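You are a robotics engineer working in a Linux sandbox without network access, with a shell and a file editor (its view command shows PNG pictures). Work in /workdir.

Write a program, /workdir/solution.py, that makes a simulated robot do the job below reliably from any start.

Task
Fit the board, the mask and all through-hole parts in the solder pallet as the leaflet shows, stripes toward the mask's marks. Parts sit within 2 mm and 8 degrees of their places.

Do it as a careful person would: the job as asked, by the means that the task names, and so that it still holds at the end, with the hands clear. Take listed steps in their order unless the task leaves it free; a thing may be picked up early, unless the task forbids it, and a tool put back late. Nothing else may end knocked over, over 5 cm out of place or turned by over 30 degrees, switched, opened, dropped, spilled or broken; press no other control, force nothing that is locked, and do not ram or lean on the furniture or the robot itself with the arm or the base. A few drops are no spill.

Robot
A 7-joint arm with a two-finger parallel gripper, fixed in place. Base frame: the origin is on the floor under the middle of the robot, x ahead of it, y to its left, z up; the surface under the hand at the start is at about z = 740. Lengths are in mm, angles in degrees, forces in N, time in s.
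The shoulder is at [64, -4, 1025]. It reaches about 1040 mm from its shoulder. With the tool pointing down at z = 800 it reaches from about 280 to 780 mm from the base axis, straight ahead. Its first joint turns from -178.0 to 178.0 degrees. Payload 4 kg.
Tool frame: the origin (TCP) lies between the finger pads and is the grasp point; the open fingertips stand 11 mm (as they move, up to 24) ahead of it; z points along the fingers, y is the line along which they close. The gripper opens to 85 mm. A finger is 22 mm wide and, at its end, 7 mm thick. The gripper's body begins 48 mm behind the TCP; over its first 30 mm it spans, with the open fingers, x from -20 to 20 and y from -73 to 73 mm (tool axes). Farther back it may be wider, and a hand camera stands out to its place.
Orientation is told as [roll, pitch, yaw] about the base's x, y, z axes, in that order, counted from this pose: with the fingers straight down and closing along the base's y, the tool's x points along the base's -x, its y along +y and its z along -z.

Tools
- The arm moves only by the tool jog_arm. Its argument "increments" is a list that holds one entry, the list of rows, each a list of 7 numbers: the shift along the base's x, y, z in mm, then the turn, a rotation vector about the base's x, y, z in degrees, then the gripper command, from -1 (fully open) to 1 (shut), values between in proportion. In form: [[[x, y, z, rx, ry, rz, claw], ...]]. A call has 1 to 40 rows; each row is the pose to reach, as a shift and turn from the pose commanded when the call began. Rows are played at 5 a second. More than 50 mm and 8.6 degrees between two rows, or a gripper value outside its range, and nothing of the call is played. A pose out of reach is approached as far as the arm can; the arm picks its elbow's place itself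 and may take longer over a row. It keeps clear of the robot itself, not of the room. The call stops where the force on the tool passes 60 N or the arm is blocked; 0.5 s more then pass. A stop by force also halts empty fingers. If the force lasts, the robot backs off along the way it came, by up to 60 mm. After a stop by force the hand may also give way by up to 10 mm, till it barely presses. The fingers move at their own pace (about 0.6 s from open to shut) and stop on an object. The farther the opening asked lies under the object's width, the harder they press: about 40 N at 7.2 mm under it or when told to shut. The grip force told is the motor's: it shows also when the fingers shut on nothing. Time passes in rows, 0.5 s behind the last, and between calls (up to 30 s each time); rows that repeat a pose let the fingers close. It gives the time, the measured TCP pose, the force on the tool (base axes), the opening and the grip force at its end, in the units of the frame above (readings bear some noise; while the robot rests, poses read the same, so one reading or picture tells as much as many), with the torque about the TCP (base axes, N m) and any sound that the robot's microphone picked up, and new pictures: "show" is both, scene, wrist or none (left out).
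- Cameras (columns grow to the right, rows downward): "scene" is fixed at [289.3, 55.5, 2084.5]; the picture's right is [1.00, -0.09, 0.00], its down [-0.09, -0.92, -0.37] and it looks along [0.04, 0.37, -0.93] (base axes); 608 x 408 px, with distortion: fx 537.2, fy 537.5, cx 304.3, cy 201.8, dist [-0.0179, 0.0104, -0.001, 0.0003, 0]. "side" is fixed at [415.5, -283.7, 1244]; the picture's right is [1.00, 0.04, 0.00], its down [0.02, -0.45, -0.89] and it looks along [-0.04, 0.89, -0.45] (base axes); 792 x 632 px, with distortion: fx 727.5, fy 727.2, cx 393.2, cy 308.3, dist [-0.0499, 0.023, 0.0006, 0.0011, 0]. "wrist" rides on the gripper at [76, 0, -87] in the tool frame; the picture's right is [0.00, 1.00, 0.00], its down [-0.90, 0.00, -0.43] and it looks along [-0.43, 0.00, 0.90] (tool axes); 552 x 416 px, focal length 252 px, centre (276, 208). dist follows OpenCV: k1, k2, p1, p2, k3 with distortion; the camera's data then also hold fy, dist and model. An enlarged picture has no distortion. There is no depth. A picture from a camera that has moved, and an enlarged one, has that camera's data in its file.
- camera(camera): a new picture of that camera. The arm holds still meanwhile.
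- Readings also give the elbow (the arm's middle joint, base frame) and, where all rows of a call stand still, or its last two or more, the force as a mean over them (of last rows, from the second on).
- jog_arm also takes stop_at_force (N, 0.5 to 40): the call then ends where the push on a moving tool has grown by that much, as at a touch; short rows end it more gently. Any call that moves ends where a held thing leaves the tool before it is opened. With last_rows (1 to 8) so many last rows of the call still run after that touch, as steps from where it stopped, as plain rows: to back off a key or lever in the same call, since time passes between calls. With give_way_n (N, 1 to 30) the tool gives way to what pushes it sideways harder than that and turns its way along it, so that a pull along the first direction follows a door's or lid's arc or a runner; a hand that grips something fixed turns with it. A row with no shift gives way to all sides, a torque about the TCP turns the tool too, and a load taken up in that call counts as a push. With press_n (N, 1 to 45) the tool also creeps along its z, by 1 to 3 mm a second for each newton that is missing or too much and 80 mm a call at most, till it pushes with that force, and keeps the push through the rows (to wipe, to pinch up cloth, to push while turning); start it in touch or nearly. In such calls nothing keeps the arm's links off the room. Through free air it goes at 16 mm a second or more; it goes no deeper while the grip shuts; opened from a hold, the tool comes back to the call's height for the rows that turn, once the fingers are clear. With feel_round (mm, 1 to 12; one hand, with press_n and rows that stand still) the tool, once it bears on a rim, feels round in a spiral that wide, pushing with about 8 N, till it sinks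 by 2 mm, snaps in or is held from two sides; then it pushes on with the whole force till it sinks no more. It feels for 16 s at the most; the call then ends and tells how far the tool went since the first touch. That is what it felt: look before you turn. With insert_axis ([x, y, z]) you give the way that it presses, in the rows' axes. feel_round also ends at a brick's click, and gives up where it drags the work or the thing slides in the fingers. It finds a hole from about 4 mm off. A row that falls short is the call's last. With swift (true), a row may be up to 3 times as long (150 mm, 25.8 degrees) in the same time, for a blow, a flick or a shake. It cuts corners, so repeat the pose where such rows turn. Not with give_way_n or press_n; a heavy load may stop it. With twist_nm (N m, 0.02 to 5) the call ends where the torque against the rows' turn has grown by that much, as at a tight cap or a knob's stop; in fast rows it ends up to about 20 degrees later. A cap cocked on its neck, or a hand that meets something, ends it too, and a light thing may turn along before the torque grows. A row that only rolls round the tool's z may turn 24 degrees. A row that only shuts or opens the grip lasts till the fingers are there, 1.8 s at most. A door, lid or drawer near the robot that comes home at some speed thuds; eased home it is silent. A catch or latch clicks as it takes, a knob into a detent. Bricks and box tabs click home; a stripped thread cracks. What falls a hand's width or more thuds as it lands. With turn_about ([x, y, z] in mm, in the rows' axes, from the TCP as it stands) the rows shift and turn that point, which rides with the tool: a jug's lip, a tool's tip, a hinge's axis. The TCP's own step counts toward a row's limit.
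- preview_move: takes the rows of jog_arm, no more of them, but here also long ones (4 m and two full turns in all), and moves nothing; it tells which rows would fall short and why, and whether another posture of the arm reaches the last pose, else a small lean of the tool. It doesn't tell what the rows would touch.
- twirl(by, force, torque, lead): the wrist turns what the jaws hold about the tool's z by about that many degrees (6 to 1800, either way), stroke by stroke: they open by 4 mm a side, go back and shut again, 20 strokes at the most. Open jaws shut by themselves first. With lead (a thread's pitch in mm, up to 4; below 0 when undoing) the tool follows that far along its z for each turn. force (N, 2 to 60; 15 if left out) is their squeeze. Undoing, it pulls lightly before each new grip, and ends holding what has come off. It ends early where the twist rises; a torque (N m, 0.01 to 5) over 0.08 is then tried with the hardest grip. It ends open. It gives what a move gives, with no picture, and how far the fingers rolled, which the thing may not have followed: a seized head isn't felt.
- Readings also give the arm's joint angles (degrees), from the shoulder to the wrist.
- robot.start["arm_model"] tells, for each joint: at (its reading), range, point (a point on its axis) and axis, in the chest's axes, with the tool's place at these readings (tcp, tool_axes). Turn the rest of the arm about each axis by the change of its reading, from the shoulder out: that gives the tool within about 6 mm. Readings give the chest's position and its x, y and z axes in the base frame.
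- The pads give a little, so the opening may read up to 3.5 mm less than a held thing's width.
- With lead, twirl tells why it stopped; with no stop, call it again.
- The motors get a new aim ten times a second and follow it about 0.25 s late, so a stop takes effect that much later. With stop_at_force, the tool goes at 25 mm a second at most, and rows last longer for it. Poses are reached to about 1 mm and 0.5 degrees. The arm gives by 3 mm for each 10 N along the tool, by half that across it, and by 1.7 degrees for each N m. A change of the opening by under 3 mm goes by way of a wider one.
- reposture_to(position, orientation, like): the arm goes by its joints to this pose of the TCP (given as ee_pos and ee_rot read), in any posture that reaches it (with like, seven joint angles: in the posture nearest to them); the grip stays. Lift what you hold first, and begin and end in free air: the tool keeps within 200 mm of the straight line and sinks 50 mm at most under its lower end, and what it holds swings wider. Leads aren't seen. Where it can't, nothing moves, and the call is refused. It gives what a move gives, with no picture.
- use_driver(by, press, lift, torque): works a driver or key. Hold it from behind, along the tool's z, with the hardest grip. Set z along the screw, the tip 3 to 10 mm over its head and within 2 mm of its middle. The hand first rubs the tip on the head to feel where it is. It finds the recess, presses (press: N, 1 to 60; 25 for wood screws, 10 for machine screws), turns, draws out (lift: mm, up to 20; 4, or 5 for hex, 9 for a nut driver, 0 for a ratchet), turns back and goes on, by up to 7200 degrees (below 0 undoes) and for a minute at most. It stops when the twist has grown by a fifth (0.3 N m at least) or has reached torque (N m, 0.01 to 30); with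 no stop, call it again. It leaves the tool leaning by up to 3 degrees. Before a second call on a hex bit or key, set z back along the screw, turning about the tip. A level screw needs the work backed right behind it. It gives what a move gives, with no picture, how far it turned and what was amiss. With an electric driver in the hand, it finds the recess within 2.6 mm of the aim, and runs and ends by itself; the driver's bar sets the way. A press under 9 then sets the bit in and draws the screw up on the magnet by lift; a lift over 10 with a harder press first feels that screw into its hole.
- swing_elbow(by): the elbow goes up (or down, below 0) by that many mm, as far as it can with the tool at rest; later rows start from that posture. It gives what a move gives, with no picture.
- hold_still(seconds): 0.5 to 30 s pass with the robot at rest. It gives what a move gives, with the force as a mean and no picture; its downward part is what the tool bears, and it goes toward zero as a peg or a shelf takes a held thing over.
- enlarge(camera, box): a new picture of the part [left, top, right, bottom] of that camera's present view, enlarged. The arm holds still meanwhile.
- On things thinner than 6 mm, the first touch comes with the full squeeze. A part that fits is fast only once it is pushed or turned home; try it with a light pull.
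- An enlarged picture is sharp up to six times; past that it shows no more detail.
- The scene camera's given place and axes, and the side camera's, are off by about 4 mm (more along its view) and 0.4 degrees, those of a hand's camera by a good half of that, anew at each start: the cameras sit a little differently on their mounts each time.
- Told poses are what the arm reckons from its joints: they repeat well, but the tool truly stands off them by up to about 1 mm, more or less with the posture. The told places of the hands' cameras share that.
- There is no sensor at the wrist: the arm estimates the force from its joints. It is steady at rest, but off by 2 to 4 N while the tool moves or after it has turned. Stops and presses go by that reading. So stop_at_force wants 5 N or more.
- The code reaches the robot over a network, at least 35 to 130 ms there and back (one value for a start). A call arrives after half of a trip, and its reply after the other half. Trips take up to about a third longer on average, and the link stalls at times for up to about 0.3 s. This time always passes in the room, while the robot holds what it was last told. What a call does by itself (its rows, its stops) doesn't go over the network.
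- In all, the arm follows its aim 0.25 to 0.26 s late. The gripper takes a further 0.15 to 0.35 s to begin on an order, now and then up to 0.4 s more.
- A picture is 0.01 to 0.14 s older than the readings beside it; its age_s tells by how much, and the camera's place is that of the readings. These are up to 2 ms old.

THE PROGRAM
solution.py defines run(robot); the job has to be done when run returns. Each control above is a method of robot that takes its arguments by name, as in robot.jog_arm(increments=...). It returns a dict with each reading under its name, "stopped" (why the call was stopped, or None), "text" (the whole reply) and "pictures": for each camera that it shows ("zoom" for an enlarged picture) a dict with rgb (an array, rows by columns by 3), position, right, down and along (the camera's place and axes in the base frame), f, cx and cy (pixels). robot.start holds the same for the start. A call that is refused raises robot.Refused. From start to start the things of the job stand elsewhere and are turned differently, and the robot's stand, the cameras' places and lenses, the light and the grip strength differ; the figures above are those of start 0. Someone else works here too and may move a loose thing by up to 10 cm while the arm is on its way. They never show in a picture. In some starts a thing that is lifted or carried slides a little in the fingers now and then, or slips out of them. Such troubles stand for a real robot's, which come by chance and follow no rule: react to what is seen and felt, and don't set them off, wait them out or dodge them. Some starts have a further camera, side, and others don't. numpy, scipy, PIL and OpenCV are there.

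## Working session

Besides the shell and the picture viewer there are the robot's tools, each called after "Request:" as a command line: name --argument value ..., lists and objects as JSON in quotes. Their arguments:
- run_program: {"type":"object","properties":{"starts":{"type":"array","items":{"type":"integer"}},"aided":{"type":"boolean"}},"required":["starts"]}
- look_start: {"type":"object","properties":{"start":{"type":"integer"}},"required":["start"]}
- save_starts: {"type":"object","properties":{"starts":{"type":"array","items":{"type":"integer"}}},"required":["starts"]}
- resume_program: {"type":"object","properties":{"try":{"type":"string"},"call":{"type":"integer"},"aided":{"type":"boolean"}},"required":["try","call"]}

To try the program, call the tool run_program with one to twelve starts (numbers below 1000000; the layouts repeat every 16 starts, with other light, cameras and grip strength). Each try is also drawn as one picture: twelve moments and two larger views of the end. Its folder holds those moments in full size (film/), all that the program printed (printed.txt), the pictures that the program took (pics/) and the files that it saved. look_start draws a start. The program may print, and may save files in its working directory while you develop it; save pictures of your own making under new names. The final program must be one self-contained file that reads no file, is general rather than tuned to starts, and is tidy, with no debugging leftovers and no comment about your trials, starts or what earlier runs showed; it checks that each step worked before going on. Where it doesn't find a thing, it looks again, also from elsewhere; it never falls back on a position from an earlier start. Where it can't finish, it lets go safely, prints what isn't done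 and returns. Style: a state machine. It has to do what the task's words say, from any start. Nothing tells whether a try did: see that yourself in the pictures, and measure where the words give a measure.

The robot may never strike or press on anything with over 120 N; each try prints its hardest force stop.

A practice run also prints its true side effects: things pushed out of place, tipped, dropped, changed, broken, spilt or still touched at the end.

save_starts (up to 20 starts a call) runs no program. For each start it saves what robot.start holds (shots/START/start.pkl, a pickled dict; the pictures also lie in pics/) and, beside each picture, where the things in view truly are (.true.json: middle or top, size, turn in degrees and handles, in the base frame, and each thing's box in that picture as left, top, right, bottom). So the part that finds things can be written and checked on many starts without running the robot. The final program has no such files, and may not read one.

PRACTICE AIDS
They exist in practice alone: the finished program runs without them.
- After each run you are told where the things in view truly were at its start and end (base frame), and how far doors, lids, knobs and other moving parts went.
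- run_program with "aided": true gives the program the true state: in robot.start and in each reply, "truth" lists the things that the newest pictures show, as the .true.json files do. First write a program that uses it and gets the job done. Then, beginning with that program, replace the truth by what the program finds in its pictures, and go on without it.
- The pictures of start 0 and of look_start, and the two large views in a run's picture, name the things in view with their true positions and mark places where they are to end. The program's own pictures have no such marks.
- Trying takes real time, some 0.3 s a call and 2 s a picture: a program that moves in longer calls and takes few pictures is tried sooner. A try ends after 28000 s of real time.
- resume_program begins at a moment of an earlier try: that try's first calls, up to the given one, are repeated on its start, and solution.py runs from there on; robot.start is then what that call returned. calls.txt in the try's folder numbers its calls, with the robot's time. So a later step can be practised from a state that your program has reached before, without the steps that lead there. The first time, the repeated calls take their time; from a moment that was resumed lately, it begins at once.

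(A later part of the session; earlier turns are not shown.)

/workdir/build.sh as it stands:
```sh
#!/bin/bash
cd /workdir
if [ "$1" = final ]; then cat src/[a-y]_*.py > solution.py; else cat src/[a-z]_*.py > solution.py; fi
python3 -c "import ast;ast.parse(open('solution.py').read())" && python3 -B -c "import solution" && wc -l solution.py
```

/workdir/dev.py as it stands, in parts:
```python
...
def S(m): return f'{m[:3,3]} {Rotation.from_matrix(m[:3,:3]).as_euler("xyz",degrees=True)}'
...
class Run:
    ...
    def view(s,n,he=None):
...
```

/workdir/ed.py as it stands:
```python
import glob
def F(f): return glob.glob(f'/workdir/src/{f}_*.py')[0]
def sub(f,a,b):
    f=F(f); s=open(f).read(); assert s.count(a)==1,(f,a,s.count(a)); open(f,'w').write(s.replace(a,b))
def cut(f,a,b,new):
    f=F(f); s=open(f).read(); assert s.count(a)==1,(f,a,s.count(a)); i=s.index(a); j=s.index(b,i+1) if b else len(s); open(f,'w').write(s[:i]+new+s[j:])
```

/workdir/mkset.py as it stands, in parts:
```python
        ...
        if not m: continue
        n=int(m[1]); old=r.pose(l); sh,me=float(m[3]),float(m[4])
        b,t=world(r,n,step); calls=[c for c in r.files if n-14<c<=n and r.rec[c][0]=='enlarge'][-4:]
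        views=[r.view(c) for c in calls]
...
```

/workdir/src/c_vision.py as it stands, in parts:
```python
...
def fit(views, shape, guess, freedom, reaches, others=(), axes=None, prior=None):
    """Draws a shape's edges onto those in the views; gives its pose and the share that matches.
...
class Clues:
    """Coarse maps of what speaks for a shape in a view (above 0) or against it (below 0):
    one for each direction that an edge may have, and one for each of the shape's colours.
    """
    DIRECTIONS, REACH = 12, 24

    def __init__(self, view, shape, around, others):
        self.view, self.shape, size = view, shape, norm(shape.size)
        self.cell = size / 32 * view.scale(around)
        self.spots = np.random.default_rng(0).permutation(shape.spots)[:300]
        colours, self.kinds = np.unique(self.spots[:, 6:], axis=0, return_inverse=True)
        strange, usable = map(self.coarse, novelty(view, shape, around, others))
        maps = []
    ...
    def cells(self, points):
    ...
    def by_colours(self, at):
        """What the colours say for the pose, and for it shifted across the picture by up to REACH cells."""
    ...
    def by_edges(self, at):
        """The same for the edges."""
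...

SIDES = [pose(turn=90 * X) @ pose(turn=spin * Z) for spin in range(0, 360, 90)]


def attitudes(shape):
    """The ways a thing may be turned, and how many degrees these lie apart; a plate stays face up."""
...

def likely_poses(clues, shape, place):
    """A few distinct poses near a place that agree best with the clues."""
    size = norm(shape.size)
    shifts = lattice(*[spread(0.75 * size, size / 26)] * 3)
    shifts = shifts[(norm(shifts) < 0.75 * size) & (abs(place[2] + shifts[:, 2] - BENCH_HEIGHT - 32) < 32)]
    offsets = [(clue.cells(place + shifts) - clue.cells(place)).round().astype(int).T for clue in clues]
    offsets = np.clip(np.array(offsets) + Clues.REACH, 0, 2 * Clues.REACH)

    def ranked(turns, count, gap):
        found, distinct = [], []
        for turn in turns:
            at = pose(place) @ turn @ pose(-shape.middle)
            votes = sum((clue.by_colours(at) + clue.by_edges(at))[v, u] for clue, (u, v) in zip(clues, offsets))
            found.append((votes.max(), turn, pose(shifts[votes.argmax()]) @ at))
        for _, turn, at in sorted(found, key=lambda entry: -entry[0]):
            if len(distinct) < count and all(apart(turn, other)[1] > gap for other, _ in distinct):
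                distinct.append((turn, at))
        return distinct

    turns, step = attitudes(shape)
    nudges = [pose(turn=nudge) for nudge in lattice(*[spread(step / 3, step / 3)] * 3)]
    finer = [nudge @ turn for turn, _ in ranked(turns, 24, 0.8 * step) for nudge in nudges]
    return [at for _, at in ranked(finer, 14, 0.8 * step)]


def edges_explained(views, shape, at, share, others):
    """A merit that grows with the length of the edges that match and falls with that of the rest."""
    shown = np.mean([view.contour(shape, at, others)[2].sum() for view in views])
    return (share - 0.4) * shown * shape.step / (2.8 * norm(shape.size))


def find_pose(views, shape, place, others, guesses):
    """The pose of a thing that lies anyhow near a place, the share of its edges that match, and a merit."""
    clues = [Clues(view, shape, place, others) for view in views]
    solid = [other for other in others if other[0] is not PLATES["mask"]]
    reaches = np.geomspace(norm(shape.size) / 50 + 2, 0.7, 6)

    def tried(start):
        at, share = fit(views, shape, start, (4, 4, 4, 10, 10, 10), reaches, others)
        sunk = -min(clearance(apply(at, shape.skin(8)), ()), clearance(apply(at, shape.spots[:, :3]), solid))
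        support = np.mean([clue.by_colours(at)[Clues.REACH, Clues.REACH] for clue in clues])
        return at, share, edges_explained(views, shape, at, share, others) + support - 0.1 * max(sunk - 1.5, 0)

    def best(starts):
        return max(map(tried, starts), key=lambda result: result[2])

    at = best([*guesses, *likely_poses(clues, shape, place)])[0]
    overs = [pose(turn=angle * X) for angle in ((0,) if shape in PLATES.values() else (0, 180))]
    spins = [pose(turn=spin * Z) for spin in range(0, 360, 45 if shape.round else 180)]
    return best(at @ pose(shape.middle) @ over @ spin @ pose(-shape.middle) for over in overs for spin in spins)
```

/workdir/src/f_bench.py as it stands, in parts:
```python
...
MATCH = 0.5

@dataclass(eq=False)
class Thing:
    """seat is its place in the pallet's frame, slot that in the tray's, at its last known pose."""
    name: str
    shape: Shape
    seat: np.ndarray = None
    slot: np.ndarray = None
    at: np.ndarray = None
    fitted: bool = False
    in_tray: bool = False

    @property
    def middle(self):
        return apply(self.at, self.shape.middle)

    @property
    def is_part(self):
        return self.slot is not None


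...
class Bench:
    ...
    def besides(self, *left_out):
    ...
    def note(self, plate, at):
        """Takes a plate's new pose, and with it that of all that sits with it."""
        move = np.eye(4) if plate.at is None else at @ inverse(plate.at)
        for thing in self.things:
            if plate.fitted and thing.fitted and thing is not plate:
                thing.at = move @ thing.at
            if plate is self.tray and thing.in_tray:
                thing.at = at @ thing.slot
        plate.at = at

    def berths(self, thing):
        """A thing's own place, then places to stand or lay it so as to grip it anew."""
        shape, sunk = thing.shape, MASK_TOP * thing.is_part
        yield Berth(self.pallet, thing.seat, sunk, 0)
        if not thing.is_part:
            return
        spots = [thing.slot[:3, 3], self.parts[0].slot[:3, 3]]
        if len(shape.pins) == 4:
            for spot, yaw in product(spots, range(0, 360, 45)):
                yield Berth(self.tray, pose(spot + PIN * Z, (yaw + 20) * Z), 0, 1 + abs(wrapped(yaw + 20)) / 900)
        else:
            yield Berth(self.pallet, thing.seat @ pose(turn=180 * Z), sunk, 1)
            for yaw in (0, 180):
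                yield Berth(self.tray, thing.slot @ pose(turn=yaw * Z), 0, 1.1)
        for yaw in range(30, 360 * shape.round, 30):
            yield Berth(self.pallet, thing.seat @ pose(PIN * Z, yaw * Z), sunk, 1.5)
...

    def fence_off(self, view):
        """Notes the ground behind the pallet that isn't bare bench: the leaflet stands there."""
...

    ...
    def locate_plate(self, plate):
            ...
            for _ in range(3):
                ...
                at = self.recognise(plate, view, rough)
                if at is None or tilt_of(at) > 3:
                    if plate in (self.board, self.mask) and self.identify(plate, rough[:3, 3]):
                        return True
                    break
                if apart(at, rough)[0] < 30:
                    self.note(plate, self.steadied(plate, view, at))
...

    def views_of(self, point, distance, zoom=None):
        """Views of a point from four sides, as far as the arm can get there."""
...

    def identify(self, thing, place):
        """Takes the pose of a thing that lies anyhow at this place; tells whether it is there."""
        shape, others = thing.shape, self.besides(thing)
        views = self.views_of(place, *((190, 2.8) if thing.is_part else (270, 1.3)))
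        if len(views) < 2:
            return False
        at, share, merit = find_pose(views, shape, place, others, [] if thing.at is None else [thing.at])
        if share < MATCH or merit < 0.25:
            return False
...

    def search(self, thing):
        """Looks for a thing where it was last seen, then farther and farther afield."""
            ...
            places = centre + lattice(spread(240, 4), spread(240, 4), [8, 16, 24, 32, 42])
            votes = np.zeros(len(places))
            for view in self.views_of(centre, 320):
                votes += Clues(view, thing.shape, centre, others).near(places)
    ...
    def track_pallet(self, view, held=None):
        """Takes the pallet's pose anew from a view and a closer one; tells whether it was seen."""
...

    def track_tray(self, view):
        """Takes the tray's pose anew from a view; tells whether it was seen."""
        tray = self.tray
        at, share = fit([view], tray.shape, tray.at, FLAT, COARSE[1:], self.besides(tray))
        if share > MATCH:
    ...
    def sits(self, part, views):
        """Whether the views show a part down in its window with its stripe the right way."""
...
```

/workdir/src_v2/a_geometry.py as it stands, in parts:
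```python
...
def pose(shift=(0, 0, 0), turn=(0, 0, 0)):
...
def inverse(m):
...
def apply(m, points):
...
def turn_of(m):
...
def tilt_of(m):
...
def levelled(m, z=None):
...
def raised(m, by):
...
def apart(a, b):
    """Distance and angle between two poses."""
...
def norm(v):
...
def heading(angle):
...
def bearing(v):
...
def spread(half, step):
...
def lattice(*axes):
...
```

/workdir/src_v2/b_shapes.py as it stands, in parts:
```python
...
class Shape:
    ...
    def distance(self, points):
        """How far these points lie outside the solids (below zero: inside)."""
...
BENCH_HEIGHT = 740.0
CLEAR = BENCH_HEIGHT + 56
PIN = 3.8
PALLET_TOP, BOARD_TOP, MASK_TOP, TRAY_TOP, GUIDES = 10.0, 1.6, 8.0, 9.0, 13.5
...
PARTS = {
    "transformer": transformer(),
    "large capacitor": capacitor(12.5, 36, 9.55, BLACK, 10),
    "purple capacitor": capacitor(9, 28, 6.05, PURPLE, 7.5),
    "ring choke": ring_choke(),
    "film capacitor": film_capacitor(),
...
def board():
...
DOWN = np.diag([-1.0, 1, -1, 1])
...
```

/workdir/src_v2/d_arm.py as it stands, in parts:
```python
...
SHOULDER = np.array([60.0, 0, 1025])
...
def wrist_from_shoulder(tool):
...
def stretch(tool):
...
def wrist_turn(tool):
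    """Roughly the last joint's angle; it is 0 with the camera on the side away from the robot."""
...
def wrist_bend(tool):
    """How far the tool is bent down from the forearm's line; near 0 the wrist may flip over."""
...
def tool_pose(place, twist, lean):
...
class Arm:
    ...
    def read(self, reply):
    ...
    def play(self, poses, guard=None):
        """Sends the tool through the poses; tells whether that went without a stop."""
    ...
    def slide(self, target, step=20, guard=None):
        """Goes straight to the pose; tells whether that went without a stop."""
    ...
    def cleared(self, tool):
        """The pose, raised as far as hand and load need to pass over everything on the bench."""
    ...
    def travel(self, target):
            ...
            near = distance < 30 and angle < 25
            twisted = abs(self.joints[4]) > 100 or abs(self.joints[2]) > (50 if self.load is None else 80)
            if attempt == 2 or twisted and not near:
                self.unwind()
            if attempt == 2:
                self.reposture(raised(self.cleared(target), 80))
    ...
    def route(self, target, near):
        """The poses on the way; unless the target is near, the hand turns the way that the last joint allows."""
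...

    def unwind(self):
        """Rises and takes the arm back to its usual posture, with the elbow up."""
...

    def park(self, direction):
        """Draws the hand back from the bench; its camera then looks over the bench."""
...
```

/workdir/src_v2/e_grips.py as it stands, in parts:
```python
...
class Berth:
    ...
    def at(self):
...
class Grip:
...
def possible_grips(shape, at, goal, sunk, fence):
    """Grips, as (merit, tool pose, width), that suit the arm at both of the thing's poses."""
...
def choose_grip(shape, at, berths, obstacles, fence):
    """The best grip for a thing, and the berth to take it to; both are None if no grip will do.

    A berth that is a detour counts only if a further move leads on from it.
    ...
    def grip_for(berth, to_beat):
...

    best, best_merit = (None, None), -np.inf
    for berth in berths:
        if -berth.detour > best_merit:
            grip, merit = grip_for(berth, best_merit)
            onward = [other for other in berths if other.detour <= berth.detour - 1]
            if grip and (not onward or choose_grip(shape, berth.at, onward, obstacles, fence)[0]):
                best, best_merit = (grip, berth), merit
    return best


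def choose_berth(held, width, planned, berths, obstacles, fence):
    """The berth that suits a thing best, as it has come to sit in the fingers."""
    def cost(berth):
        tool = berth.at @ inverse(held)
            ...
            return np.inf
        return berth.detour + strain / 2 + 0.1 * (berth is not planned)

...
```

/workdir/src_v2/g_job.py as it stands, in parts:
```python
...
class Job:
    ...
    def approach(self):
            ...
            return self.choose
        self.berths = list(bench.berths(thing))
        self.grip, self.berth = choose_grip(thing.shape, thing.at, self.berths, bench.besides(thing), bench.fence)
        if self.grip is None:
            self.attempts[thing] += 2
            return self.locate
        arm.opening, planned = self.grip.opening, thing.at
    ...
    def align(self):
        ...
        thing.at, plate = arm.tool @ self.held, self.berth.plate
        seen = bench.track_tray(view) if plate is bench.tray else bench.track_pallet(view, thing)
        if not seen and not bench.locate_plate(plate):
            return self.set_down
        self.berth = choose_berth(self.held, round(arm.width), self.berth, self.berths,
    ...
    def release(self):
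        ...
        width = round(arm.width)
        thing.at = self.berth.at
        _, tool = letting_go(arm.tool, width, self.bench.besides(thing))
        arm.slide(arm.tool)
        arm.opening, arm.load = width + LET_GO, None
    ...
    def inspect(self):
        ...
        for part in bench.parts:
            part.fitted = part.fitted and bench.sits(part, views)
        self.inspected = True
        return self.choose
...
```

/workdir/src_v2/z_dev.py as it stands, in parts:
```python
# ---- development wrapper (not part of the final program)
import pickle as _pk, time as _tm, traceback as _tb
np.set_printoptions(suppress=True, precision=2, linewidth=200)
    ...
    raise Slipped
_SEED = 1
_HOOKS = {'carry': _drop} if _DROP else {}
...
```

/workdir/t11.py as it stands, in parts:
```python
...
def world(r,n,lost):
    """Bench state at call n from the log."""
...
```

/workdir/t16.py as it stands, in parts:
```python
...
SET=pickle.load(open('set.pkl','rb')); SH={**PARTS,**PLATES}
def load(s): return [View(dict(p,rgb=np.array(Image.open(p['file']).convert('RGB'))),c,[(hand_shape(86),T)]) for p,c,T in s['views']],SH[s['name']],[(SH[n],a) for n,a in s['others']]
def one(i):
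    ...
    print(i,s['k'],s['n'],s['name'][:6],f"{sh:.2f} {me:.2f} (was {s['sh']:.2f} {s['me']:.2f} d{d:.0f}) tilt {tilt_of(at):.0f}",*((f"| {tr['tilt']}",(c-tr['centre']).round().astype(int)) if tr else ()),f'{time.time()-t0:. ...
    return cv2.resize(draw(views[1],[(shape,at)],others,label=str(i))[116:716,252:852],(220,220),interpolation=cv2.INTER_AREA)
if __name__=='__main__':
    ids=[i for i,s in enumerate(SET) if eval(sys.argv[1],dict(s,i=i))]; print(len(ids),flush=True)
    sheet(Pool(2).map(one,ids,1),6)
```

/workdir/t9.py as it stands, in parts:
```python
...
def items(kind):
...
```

View /workdir/v/a.png

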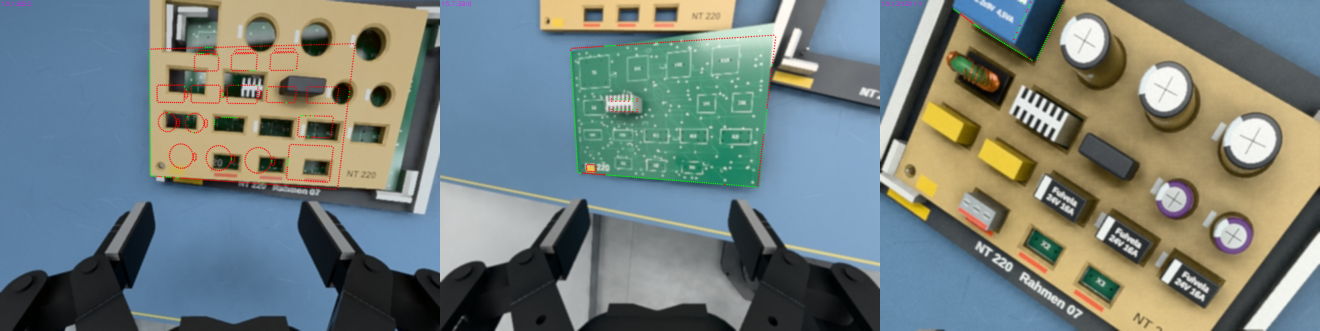

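```bash
cd /workdir && grep -h -B1 -E "locate_plate (board|mask) = True" runs/00[5-9]*/log.txt runs/01[0-5]*/log.txt | grep -oP "fit \K(\w+) = \(\[\s*\S+\s+\S+\s+\S+\s*\].*?, [0-9.]+\)" | python3 -c "
import sys,re
o={}
for l in sys.stdin:
    g=re.findall(r'-?[\d.]+',l); o.setdefault(l.split()[0],[]).append((float(g[-1]),round(float(g[2]))))
for k,v in o.items(): print(k,' '.join(f'{a}/{b-740}' for a,b in sorted(v)[:42]))"; cat t13.py; wc -l t16.out
```

```text
board 0.59/4 0.89/0 0.91/0 0.91/1 0.92/0 0.92/0 0.93/0 0.93/0 0.93/0 0.93/0 0.93/0 0.94/0 0.94/0 0.94/0 0.95/0 0.95/0 0.95/0 0.95/0 0.95/0 0.95/1 0.95/1 0.96/0 0.96/0 0.96/0 0.96/0 0.96/0 0.96/0 0.96/0 0.96/0 0.96/0 0.96/0 0.96/0 0.96/1 0.96/1 0.96/1 0.96/1 0.96/1 0.96/1 0.96/1 0.97/0 0.97/0 0.97/1
mask 0.57/0 0.67/0 0.67/1 0.68/0 0.68/0 0.69/0 0.69/0 0.69/0 0.69/0 0.7/0 0.7/0 0.72/0 0.73/-7 0.73/-6 0.73/-5 0.73/0 0.74/0 0.74/0 0.74/0 0.74/0 0.75/-1 0.75/-1 0.75/0 0.75/0 0.75/0 0.76/-1 0.76/0 0.76/0 0.77/-5 0.77/0 0.77/0 0.8/-1 0.81/0 0.82/0 0.87/-15
from t11 import *
from multiprocessing import Pool
def trial(seed):
    g=np.random.default_rng(seed); k=['11.3','11.4','11.5','11.7','12.9','12.10','12.12','12.13','12.14'][seed%9]
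    r=Run(k); step=g.integers(2,17); n=next(int(l.split()[0]) for l in r.log if f'ALIGN {step} ' in l)
    b,t=world(r,n,step); sh=t.shape
    ov=r.view(1); b0,_=world(r,25,0); b0.fence_off(ov); b.fence=b0.fence
    others=b.besides(t); face=g.choice(6,p=[.05,.15,.3,.1,.3,.1])
    a,c=(b.tray.at@t.slot)[:3,3],b.seat_of(t)[:3,3]
    while 1:
        p=a+(c-a)*g.uniform(0,.9)+g.normal(0,35,3); p[2]=800
        at=pose(p,g.uniform(0,360)*Z)@resting_turns(sh)[face]@pose(turn=g.uniform(0,360)*Z*sh.round)@pose(-sh.middle)
        sk=sh.skin(3)
        for i in range(30): at=raised(at,-clearance(apply(at,sk),others))
        P=apply(at,sk); low=P[P[:,2]<P[:,2].min()+.5]
        if P[:,2].min()<761 and np.mean([clearance(q[None],others)<.8 for q in low[::2]])>.7: break
    t.at=at; seq=[]; t0=time.time()
    for i in range(5):
        grip,berth=choose_grip(sh,t.at,list(b.berths(t)),others,b.fence)
        if grip is None: seq.append(None); break
        T1,T2=t.at@grip.tool,berth.at@grip.tool
        seq.append(f'{berth.detour:.1f}(l{tilt_of(T1@DOWN):.0f},{tilt_of(T2@DOWN):.0f} t{wrist_turn(T1):.0f},{wrist_turn(T2):.0f} b{wrist_bend(T1):.0f},{wrist_bend(T2):.0f})')
        t.at=berth.at
        if not berth.detour: break
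    ok=seq[-1] is not None and seq[-1][:3]=='0.0'
    return ok,f'{seed} {t.name[:8]} f{face} z{P[:,2].min():.0f} top{wrapped(bearing(at[:3,2])-bearing(at[:3,3])):.0f} '+' '.join(map(str,seq))+f' {time.time()-t0:.0f}s',len(seq)
if __name__=='__main__':
    res=Pool(2).map(trial,range(int(sys.argv[1]),int(sys.argv[2])),1)
    for i,(ok,s,n) in enumerate(res):
        if not ok or i<int(sys.argv[3]): print('' if ok else 'FAIL',s)
    print(np.mean([x[0] for x in res]),np.bincount([x[2] for x in res if x[0]]))
4 t16.out
```

```bash
cd /workdir && sed -i 's/resting_turns(sh)\[face\]/[np.eye(4),pose(turn=180*X),*SIDES][face]/' t13.py && cat > t17.py <<'E'
from t11 import *
def setup(k,n,step):
    r=Run(k); b,t=world(r,n,step); b0,_=world(r,25,0); b0.fence_off(r.view(1)); b.fence=b0.fence
    t.at=r.pose(next(l for l in r.log if re.match(rf'\s*{n}\s+find_pose',l))); t.in_tray=False
    return b,t
if __name__=='__main__':
  b,t=setup('15.7',130,2); others=b.besides(t)
  print(norm((b.fence-t.middle)[:,:2]).min())
  for f in (b.fence,np.zeros((0,3))):
    G=[(be,possible_grips(t.shape,t.at,be.at,be.sunk,f)) for be in b.berths(t)]
    print([len(g) for _,g in G if g]); print(choose_grip(t.shape,t.at,list(b.berths(t)),others,f)[1] is not None)
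  b,t=setup('15.7',646,8); others=b.besides(t); print(S(t.at),bearing(t.middle-SHOULDER),bearing(t.at[:3,2]))
  g,be=choose_grip(t.shape,t.at,list(b.berths(t)),others,b.fence); print(S(be.at))
  g,b2=choose_grip(t.shape,be.at,list(b.berths(t)),others,b.fence); print(b2.detour,g.width,S(be.at@g.tool@DOWN),S(b2.at@g.tool@DOWN),[ (wrist_turn(m@g.tool),stretch(m@g.tool)) for m in (be.at,b2.at)])
E
python3 t17.py; cat t16.out | tail -3; wc -l t16.out; pgrep -f t16 | wc -l
```

```text
91.39752711856406
[668, 513, 668, 668, 513, 668]
False
[668, 513, 668, 668, 513, 668]
False
[603.52 435.78 759.72] [ 102.4     0.13 -142.09] 40.0663310987312 127.88141767317083
[592.25 463.51 758.69] [90.    0.    7.47]
1.1277777777777778 29 [595.84 436.15 776.94] [  0.    45.   -82.53] [598.37 429.09 781.08] [  0.   -45.   102.47] [(np.float64(76.27725387042221), np.float64(605.9624188945497)), (np.float64(-97.69172005141877), np.float64(624.4268003922947))]
6 14.3 247 large  0.82 0.68 (was 0.83 0.10 d0) tilt 0 | 0 [-1 -1  1] 26s
7 14.3 266 large  0.79 1.09 (was 0.82 0.40 d0) tilt 90 | 90 [-1 -1 -1] 28s
9 14.3 335 large  0.88 0.99 (was 0.88 0.29 d0) tilt 91 | 90 [-1  0 -1] 29s
9 t16.out
3
```

```bash
cd /workdir && ls runs/015_start10/film | head -20; python3 - <<'E'
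import cv2,numpy as np
a=cv2.imread('start0/pics/000_side.png'); b=cv2.imread('runs/015_start10/film.png'); print(a.shape,b.shape)
c=cv2.imread('runs/015_start10/pics/000_scene.png')
cv2.imwrite('v/b.png',np.hstack([cv2.resize(a,(511,408)),c]))
E
```

```text
00_0s.png
01_22s.png
02_44s.png
03_69s.png
04_92s.png
05_122s.png
06_160s.png
07_206s.png
08_268s.png
09_355s.png
10_431s.png
11_520s.png
(632, 792, 3) (1000, 1280, 3)
```

View /workdir/v/b.png

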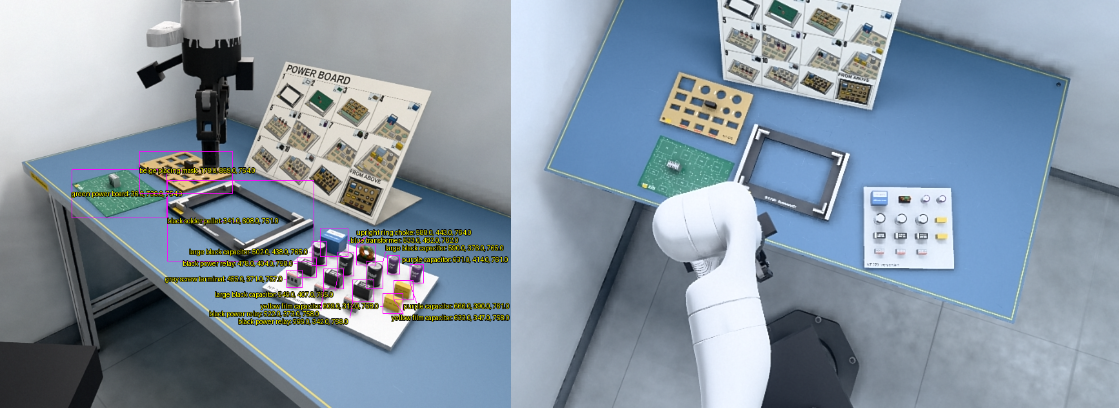

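```bash
cd /workdir && python3 - <<'E'
from ed import *
# arm
sub('d','''            twisted = abs(self.joints[4]) > 100 or abs(self.joints[2]) > (50 if self.load is None else 80)
            if attempt == 2 or twisted and not near:
                self.unwind()
''','''            if abs(self.joints[2]) > 45 and not near:
                self.raise_elbow()
            twisted = abs(self.joints[4]) > 100 or abs(self.joints[2]) > 80
            if attempt == 2 or twisted and not near:
                self.unwind()
''')
cut('d','    def unwind(self):','    def park(','''    def raise_elbow(self):
        self.slide(raised(self.cleared(self.aim), 10), 8)
        self.read(self.robot.swing_elbow(by=250))
        self.aim, self.free_moves = self.tool, 1

    def unwind(self):
        """Rises and takes the arm back to its usual posture, with the elbow up."""
        direction = bearing(self.tool[:3, 3] - SHOULDER)
        usual = tool_pose(SHOULDER + 420 * heading(direction), direction - 180, (0, 0, 0))
        self.slide(self.cleared(self.aim), 8)
        self.slide(pose((usual - self.aim)[:3, 3] * (0.2, 0.2, 0.5)) @ self.aim)
        if not self.reposture(usual):
            self.raise_elbow()
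            self.play(self.route(usual, False))
            self.reposture(usual)

    def reposture(self, tool):
        """Goes to the pose by the joints; tells whether the arm found a way."""
        like = [bearing(wrist_from_shoulder(tool)), 20, 0, 90, 0, wrist_bend(tool), wrist_turn(tool)]
        angles = Rotation.from_matrix((tool @ DOWN)[:3, :3]).as_euler("xyz", degrees=True)
        try:
            self.read(self.robot.reposture_to(position=tool[:3, 3].tolist(), orientation=angles.tolist(),
                                              like=np.array(like).tolist()))
        except self.robot.Refused:
            return False
        self.aim, self.free_moves = self.tool, 1
        return True

''')
# grips
cut('e','@dataclass(eq=False)\nclass Berth','@dataclass\nclass Grip','''@dataclass(eq=False)
class Berth:
    """A place to put a thing: its pose on a plate (or, with none, on the bench), how deep it is sunk
    there, the cost of the detour and, once it is reckoned, the merit of the move that leads on from it.
    """
    plate: "Thing"
    place: np.ndarray
    sunk: float
    detour: float
    prospect: float = None

    @property
    def at(self):
        return self.plate.at @ self.place if self.plate else self.place


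''')
sub('e','''    """The best grip for a thing, and the berth to take it to; both are None if no grip will do.
''','''    """The best grip for a thing, the berth to take it to and their merit; the grip is None if none will do.
''')
cut('e','    best, best_merit = (None, None), -np.inf','def choose_berth','''    best, best_merit = (None, None), -np.inf
    for berth in berths:
        if -berth.detour > best_merit:
            grip, merit = grip_for(berth, best_merit)
            if grip and berth.prospect is None:
                onward = [other for other in berths if other.detour <= berth.detour - 1]
                berth.prospect = choose_grip(shape, berth.at, onward, obstacles, fence)[2] / 2 if onward else 0
            if grip and merit + berth.prospect > best_merit:
                best, best_merit = (grip, berth), merit + berth.prospect
    return *best, best_merit


''')
sub('e','0.1 * (berth is not planned)','0.6 * (berth is not planned)')
# bench
sub('f','''    """seat is its place in the pallet's frame, slot that in the tray's, at its last known pose."""''',
 '''    """seat is its place in the pallet's frame and slot that in the tray's; it was seen first at
    first_at, and last at at.
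    """''')
sub('f','''    at: np.ndarray = None
''','''    first_at: np.ndarray = None
    at: np.ndarray = None
''')
sub('f','''        move = np.eye(4) if plate.at is None else at @ inverse(plate.at)
''','''        if plate.at is None:
            plate.first_at = plate.at = at
        move = at @ inverse(plate.at)
''')
cut('f','    def berths(self, thing):','    def fence_off','''    def free_spot(self, thing):
        """A bare spot where the board lay, with its y axis pointing away from the robot."""
        spots = apply(levelled(self.board.first_at, BENCH_HEIGHT), lattice(spread(80, 20), spread(40, 20), [0]))
        room = np.min([shape.distance(apply(inverse(at), spots)) for shape, at in self.besides(thing)], 0)
        spot = spots[(np.minimum(room, 90) - norm(spots - SHOULDER) / 3).argmax()]
        return pose(spot, (bearing(spot - SHOULDER) - 90) * Z)

    def berths(self, thing):
        """A thing's own place, then places to stand or lay it so as to grip it anew."""
        shape, sunk = thing.shape, MASK_TOP * thing.is_part
        yield Berth(self.pallet, thing.seat, sunk, 0)
        if not thing.is_part:
            return
        spot = self.free_spot(thing)
        if len(shape.pins) == 4:
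            for yaw in range(0, 360, 45):
                yield Berth(None, spot @ pose(PIN * Z, yaw * Z), 0, 1)
        else:
            yield Berth(self.pallet, thing.seat @ pose(turn=180 * Z), sunk, 1)
            for yaw in (0, 180):
                yield Berth(self.tray, thing.slot @ pose(turn=yaw * Z), 0, 1.1)
        for yaw in range(30, 360 * shape.round, 30):
            yield Berth(self.pallet, thing.seat @ pose(PIN * Z, yaw * Z), sunk, 1.5)
        outward = heading(bearing(thing.middle - SHOULDER))
        upmost = pose(turn=-bearing((Z + 0.1 * outward) @ thing.at[:3, :3]) * shape.round * Z)
        for yaw, spin in product((-90, 90, -120, -60, 60, 120), range(0, 360, 90)):
            poses = [pose(turn=yaw * Z) @ pose(turn=tilt * X) @ pose(turn=spin * Z) @ upmost @ pose(-shape.middle)
                     for tilt in range(90, 106, 2)]
            heights = [-apply(lying, shape.spots[:, :3])[:, 2].min() for lying in poses]
            yield Berth(None, spot @ raised(poses[np.argmin(heights)], min(heights)), 0, 3)

''')
sub('f','''                if at is None or tilt_of(at) > 3:
                    if plate in (self.board, self.mask) and self.identify(plate, rough[:3, 3]):
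                        return True
                    break
''','''                loose = plate in (self.board, self.mask)
                if at is None or tilt_of(at) > (1 if loose else 3) or loose and abs(at[2, 3] - BENCH_HEIGHT) > 3:
                    if loose and self.identify(plate, rough[:3, 3]):
                        return True
                    break
''')
sub('f','''            votes = np.zeros(len(places))
''','''            for post in self.fence[::5]:
                places = places[norm((places - post)[:, :2]) > 25]
            votes = np.zeros(len(places))
''')
# job
sub('g','''        self.berths = list(bench.berths(thing))
        self.grip, self.berth = choose_grip(thing.shape, thing.at, self.berths, bench.besides(thing), bench.fence)
''','''        self.berths = list(bench.berths(thing))
        for number, berth in enumerate(self.berths[1:], 1):
            berth.detour += 0.3 * self.attempts[thing, number]
        self.grip, self.berth, _ = choose_grip(thing.shape, thing.at, self.berths, bench.besides(thing), bench.fence)
''')
sub('g','''        seen = bench.track_tray(view) if plate is bench.tray else bench.track_pallet(view, thing)
        if not seen and not bench.locate_plate(plate):
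''','''        track = bench.track_tray if plate is bench.tray else bench.track_pallet
        if plate and not track(view, thing) and not bench.locate_plate(plate):
''')
sub('f','''    def track_tray(self, view):''','''    def track_tray(self, view, held):''')
sub('f','''COARSE[1:], self.besides(tray))''','''COARSE[1:], self.besides(tray, held))''')
sub('g','''        thing.at = self.berth.at
''','''        thing.at = self.berth.at
        self.attempts[thing, self.berths.index(self.berth)] += 1
''')
sub('g','''            part.fitted = part.fitted and bench.sits(part, views)
''','''            if part.fitted and not bench.sits(part, views):
                part.fitted = bench.sits(part, bench.close_views(part, part.middle))
''')
sub('f','''        views = self.views_of(place, *((190, 2.8) if thing.is_part else (270, 1.3)))
''','''        views = self.close_views(thing, place)
''')
sub('f','''    def identify(self''','''    def close_views(self, thing, place):
        return self.views_of(place, *((190, 2.8) if thing.is_part else (270, 1.3)))

    def identify(self''')
E
sed -i 's/grip,berth=choose_grip/grip,berth,_=choose_grip/' t13.py
cat > t17.py <<'E'
from t11 import *
def setup(k,n,step):
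    r=Run(k); b,t=world(r,n,step); b0,_=world(r,25,0); b0.fence_off(r.view(1)); b.fence=b0.fence
    t.at=r.pose(next(l for l in r.log if re.match(rf'\s*{n}\s+find_pose',l))); t.in_tray=False
    return b,t
if __name__=='__main__':
  for a in sys.argv[1:]:
    k,n,st=a.split(':'); b,t=setup(k,int(n),int(st)); others=b.besides(t); seq=[]; t0=time.time()
    for i in range(5):
        grip,berth,me=choose_grip(t.shape,t.at,list(b.berths(t)),others,b.fence)
        if grip is None: seq.append(None); break
        T1,T2=t.at@grip.tool,berth.at@grip.tool
        seq.append(f'{berth.detour:.1f} m{me:.1f} w{grip.width} tilt{tilt_of(berth.at):.0f}(l{tilt_of(T1@DOWN):.0f},{tilt_of(T2@DOWN):.0f} t{wrist_turn(T1):.0f},{wrist_turn(T2):.0f})'); t.at=berth.at
        if not berth.detour: break
    print(a,*seq,f'{time.time()-t0:.0f}s',b.free_spot(t)[:2,3])
E
python3 t17.py 15.7:130:2 15.7:646:8 15.9:899:8; wc -l t16.out
```

```text
15.7:130:2 3.0 m-4.9 w41 tilt90(l40,50 t6,69) 1.0 m-2.1 w41 tilt0(l45,45 t109,71) 0.0 m-0.6 w41 tilt0(l20,20 t100,-39) 7s [ 80.8  652.69]
15.7:646:8 3.0 m-4.4 w29 tilt102(l3,3 t-91,-59) 1.0 m-2.0 w29 tilt0(l67,35 t-87,73) 0.0 m-0.3 w29 tilt0(l15,15 t97,-40) 8s [ 80.8  652.69]
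15.9:899:8 3.0 m-3.8 w10 tilt92(l3,2 t-59,-119) 0.0 m-0.9 w10 tilt0(l47,45 t-99,80) 17s [ 76.13 675.91]
18 t16.out
```

```bash
cd /workdir && while pgrep -f "python3 t16" >/dev/null; do sleep 5; done; head -1 t16.out
```

```text
172
```

```bash
cd /workdir; wc -l t16.out; ps aux | grep t16 | head -3 | cut -c1-200; while [ $(wc -l < t16.out) -lt 173 ] && ps aux | grep -q "[t]16.py sh"; do sleep 5; done
```

```text
76 t16.out
Still running in the background as job /tmp/bash_jobs.1000/30992f9fb4d0 (pid 4964).
```

```bash
cd /workdir && python3 - <<'E'
import re
R=[]
for l in open('t16.out').read().split('\n')[1:]:
    m=re.search(r' ([-\d.]+) ([-\d.]+) \(was ([-\d.]+) ([-\d.]+) d(\d+)\) tilt (\d+)( \| (\d+) \[(.*)\])?',l)
    if not m: print(l); continue
    sh,me,osh,ome,d,t=map(float,m.groups()[:6])
    ok=m[7] and abs(t-float(m[8]))<6 and max(abs(int(x)) for x in m[9].split())<4
    good=sh>.62 and me>.55
    if good and (ok or not m[7] and (d<8 or osh<.55)): R.append((sh,me)); continue
    if not m[7] and sh<.5 and not(osh>.6 and ome>.4): continue
    print(l)
print(len(R),min(R),min(R,key=lambda x:x[1]))
E
```

```text
23 14.3 814 film c 0.51 -0.25 (was 0.61 -0.10 d88) tilt 9 21s
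36 14.3 1208 screw  0.94 1.74 (was 0.80 0.32 d178) tilt 55 24s
44 14.3 1710 film c 0.95 0.45 (was 0.95 0.08 d0) tilt 0 | 0 [-1 -2  0] 21s
46 15.4 40 board 0.29 0.42 (was 0.89 1.51 d8) tilt 5 | 11 [ 11   0 -10] 18s
69 15.4 819 film c 0.25 -0.03 (was 0.83 1.02 d151) tilt 92 20s
70 15.4 850 film c 0.93 0.34 (was 0.93 0.34 d0) tilt 1 | 0 [-1  0  0] 22s
126 15.7 323 large  0.51 -0.41 (was 0.23 -0.27 d5) tilt 92 16s
131 15.7 490 purple 0.35 0.06 (was 0.85 0.95 d96) tilt 174 11s
134 15.7 597 ring c 0.32 0.01 (was 0.68 1.04 d113) tilt 8 | 104 [3 2 7] 21s
141 15.7 1037 relay 0.43 0.02 (was 0.92 1.12 d163) tilt 163 18s
145 15.7 1152 relay 1.00 0.25 (was 0.98 0.20 d2) tilt 1 17s
147 15.7 1197 relay 0.33 -0.93 (was 0.94 1.04 d76) tilt 76 | 0 [ 0  4 24] 19s
153 15.7 1312 screw  0.18 0.40 (was 0.89 1.50 d60) tilt 86 23s
157 15.7 1425 screw  0.85 0.48 (was 0.83 0.51 d0) tilt 88 23s
183 15.9 645 ring c 0.75 0.36 (was 0.76 0.37 d0) tilt 84 | 84 [0 0 1] 26s
196 15.10 142 transf 0.27 -0.81 (was 0.28 0.30 d13) tilt 126 | 90 [-6 -5 -4] 25s
206 15.13 289 large  0.30 0.16 (was 0.80 0.99 d172) tilt 100 15s
211 15.13 423 purple 0.78 0.55 (was 0.77 0.57 d0) tilt 1 | 0 [-1 -1  1] 16s
214 15.13 498 purple 0.49 0.59 (was 0.80 1.10 d178) tilt 91 16s
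261 15.13 1930 ring c 0.69 0.11 (was 0.71 0.15 d1) tilt 8 | 0 [-1  1  0] 24s

122 (0.67, 0.75) (0.83, 0.56)
```

```bash
cd /workdir && sed -i 's/label=str(i))\[116:716,252:852\],(220,220)/label=str(i)),(290,218)/; s/ids,1),6)/ids,1),4)/' t16.py && timeout 570 python3 t16.py "i in (46,69,131,134,141,147,153,196,206,214,261,145)" >/dev/null; python3 - <<'E'
from t16 import *
for i in (46,69,131,134,141,147,153,196,206,214):
    s=SET[i]; print(i,len(s['views']),(apply(s['old'],SH[s['name']].middle)-s['place']).round(),s['place'].round())
E
```

```text
46 4 [-20.  20.  21.] [213. 621. 742.]
69 4 [ 25. -29.  16.] [215. 612. 750.]
131 4 [-38.  -3.  14.] [401. 559. 754.]
134 4 [-0.  2. -1.] [568. 523. 756.]
141 4 [ 22. -28.  13.] [452. 469. 751.]
147 4 [ 1. -1. -0.] [553. 502. 764.]
153 4 [ 21. -21.  23.] [316. 540. 748.]
196 4 [-0. 13. 18.] [430. 487. 748.]
206 4 [ 33. -34.  -0.] [458. 567. 757.]
214 4 [20. 26.  4.] [640. 413. 754.]
```

View /workdir/v/a.png

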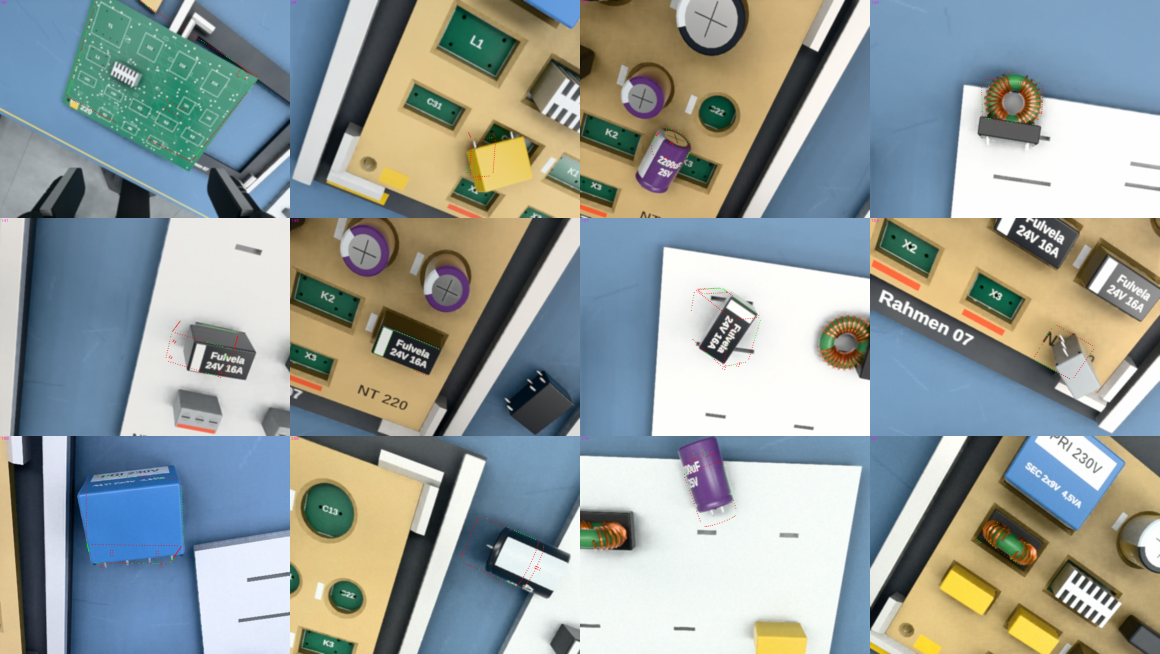

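```bash
cd /workdir && python3 - <<'E'
from ed import *
cut('c','def likely_poses','def edges_explained','''def voted_poses(clues, shape, place, turns, count, gap):
    """The turns, at least gap degrees apart, that agree best with the clues, each at its best place near this one."""
    size = norm(shape.size)
    shifts = lattice(*[spread(0.6 * size, size / 30)] * 3)
    shifts = shifts[(norm(shifts) < 0.6 * size) & (abs(place[2] + shifts[:, 2] - BENCH_HEIGHT - 32) < 32)]
    offsets = [(clue.cells(place + shifts) - clue.cells(place)).round().astype(int).T for clue in clues]
    offsets = np.clip(np.array(offsets) + Clues.REACH, 0, 2 * Clues.REACH)
    found, distinct = [], []
    for turn in turns:
        at = pose(place) @ turn @ pose(-shape.middle)
        votes = sum((clue.by_colours(at) + clue.by_edges(at))[v, u] for clue, (u, v) in zip(clues, offsets))
        found.append((votes.max(), pose(shifts[votes.argmax()]) @ at))
    for _, at in sorted(found, key=lambda entry: -entry[0]):
        if len(distinct) < count and all(apart(at, other)[1] > gap for other in distinct):
            distinct.append(at)
    return distinct


def likely_poses(clues, shape, place):
    """A few poses near a place that agree with the clues: first the place is refined, then the turn."""
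    turns, step = attitudes(shape)
    for first in range(3):
        place = apply(voted_poses(clues, shape, place, turns[first::11], 1, 0)[0], shape.middle)
    nudges = lattice(*[spread(step / 3, step / 3)] * 3)
    finer = [pose(turn=nudge) @ pose(turn=turn_of(at))
             for at in voted_poses(clues, shape, place, turns, 24, 0.8 * step) for nudge in nudges]
    return voted_poses(clues, shape, place, finer, 14, 0.6 * step)


''')
sub('c','DIRECTIONS, REACH = 12, 24','DIRECTIONS, REACH = 12, 20')
sub('c','''SIDES = [pose(turn=90 * X) @ pose(turn=spin * Z) for spin in range(0, 360, 90)]


''','')
sub('c','np.geomspace(norm(shape.size) / 50 + 2, 0.7, 6)','np.geomspace(norm(shape.size) / 25 + 1.3, 0.7, 8)')
s=open('mkset.py').read()
s=s.replace("and r.rec[c][0]=='enlarge'","and (r.rec[c][0]=='enlarge' or not t.is_part)").replace("        n=int(m[1]); old","        if os.environ.get('PL') and m[2] in PARTS: continue\n        n=int(m[1]); old")
open('mkset.py','w').write(s)
E
sed -i 's/\*SIDES\]/*[pose(turn=90*X)@pose(turn=s*Z) for s in range(0,360,90)]]/' t13.py
PL=1 python3 mkset.py 14.3 14.4 14.7 14.13 | cut -c1-10;  timeout 570 python3 t16.py "name in('board','mask') or i in (69,131,141,153,196,206,214,192,164,116,22,183)"
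```

```text
268 Counte
17
46 15.4 40 board 0.89 1.31 (was 0.89 1.51 d0) tilt 11 | 11 [-1  0  0] 18s
22 14.3 679 ring c 0.73 0.80 (was 0.47 0.29 d92) tilt 92 | 92 [-1 -1  0] 29s
69 15.4 819 film c 0.60 -0.32 (was 0.83 1.02 d53) tilt 15 22s
116 15.4 2163 screw  0.25 -0.25 (was 0.47 0.75 d111) tilt 78 25s
131 15.7 490 purple 0.88 0.95 (was 0.85 0.95 d0) tilt 88 15s
141 15.7 1037 relay 0.92 1.07 (was 0.92 1.12 d0) tilt 0 24s
153 15.7 1312 screw  0.48 -0.01 (was 0.89 1.50 d72) tilt 37 25s
164 15.7 1567 screw  0.90 0.91 (was 0.40 0.75 d92) tilt 179 23s
183 15.9 645 ring c 0.75 0.35 (was 0.76 0.37 d1) tilt 85 | 84 [0 0 1] 26s
192 15.9 1175 relay 0.89 1.32 (was 0.50 0.94 d92) tilt 179 | 180 [0 0 0] 24s
193 15.10 70 mask 0.85 1.78 (was 0.85 1.74 d0) tilt 7 | 7 [-1 -1 -1] 29s
196 15.10 142 transf 0.32 -0.94 (was 0.28 0.30 d54) tilt 160 | 90 [-6 -6 -6] 26s
206 15.13 289 large  0.80 0.92 (was 0.80 0.99 d0) tilt 71 17s
214 15.13 498 purple 0.79 1.04 (was 0.80 1.10 d0) tilt 91 17s
265 14.4 70 mask 0.57 1.38 (was 0.91 0.65 d178) tilt 5 | 5 [-1  0  0] 30s
266 14.7 67 mask 0.57 1.39 (was 0.85 0.64 d173) tilt 5 | 5 [-1  0  0] 30s
267 14.13 37 board 0.90 1.31 (was 0.93 0.42 d179) tilt 6 | 6 [-1  0  1] 18s
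```

```bash
cd /workdir && cat > t18.py <<'E'
from t16 import *
s=SET[196]; views,shape,others=load(s); place=s['place']
clues=[Clues(v,shape,place,others) for v in views]; turns,step=attitudes(shape); R=Clues.REACH
def sc(at): return np.round([[c.by_colours(at)[R,R],c.by_edges(at)[R,R]] for c in clues],2).T.tolist()
print(s['tr'])
for f in range(3):
    place=apply(voted_poses(clues,shape,place,turns[f::11],1,0)[0],shape.middle); print(place)
for p in (place,np.array(s['tr']['centre'])):
  for at in voted_poses(clues,shape,p,turns,3,15):
    a,sh=fit(views,shape,at,(4,4,4,10,10,10),np.geomspace(3.8,.7,8),others)
    print(apply(at,shape.middle),round(tilt_of(at)),np.array(sc(at)).ravel(),round(sh,2))
E
python3 t18.py
```

```text
{'name': 'blue transformer', 'centre': [437.0, 504.0, 757.0], 'size': [41.0, 35.0, 34.0], 'yaw': -31.0, 'tilt': 90, 'foot_top_z': [740.0, 775.0]}
[431.65 497.76 741.51]
[429.59 499.82 741.51]
[429.59 497.76 741.51]
[429.59 497.76 741.51] 144 [ 0.44  0.82  0.65  0.27 -0.02  0.42 -0.03 -0.03] 0.3
[431.65 495.71 741.51] 162 [ 0.42  0.78  0.66  0.32  0.02  0.26 -0.09  0.03] 0.3
[429.59 497.76 743.56] 162 [ 0.45  0.73  0.6   0.35  0.05  0.23 -0.07 -0.02] 0.26
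[437. 504. 757.] 90 [ 0.24  0.61  0.43 -0.16  0.43  0.57  0.48  0.36] 0.93
[437. 504. 757.] 90 [ 0.18  0.66  0.41 -0.22  0.46  0.38  0.49  0.39] 0.71
[437. 504. 757.] 90 [ 0.25  0.6   0.45 -0.17  0.37  0.55  0.39  0.3 ] 0.74
```

```bash
cd /workdir && python3 - <<'E'
from ed import *
sub('c','''    shifts = shifts[(norm(shifts) < 0.6 * size) & (abs(place[2] + shifts[:, 2] - BENCH_HEIGHT - 32) < 32)]
''','''    heights = place[2] + shifts[:, 2]
    shifts = shifts[(norm(shifts) < 0.6 * size) & (heights > BENCH_HEIGHT + min(shape.size) / 2) & (heights < CLEAR + 8)]
''')
sub('f','if share < MATCH or merit < 0.25:','if share < MATCH or share + merit < 1.05:')
E
timeout 570 python3 t16.py "i in (69,153,196,116)"; sed -i 's/^_SEED = 1/_SEED = 2/' src/z_dev.py; sed -i 's/^import pickle as _pk/import warnings; warnings.simplefilter("ignore")\nimport pickle as _pk/' src/z_dev.py; ./build.sh
```

```text
4
69 15.4 819 film c 0.60 -0.32 (was 0.83 1.02 d53) tilt 15 22s
116 15.4 2163 screw  0.28 0.10 (was 0.47 0.75 d108) tilt 78 25s
153 15.7 1312 screw  0.48 -0.01 (was 0.89 1.50 d72) tilt 37 24s
196 15.10 142 transf 0.94 0.96 (was 0.28 0.30 d49) tilt 90 | 90 [-1 -1  0] 26s
1989 solution.py
```

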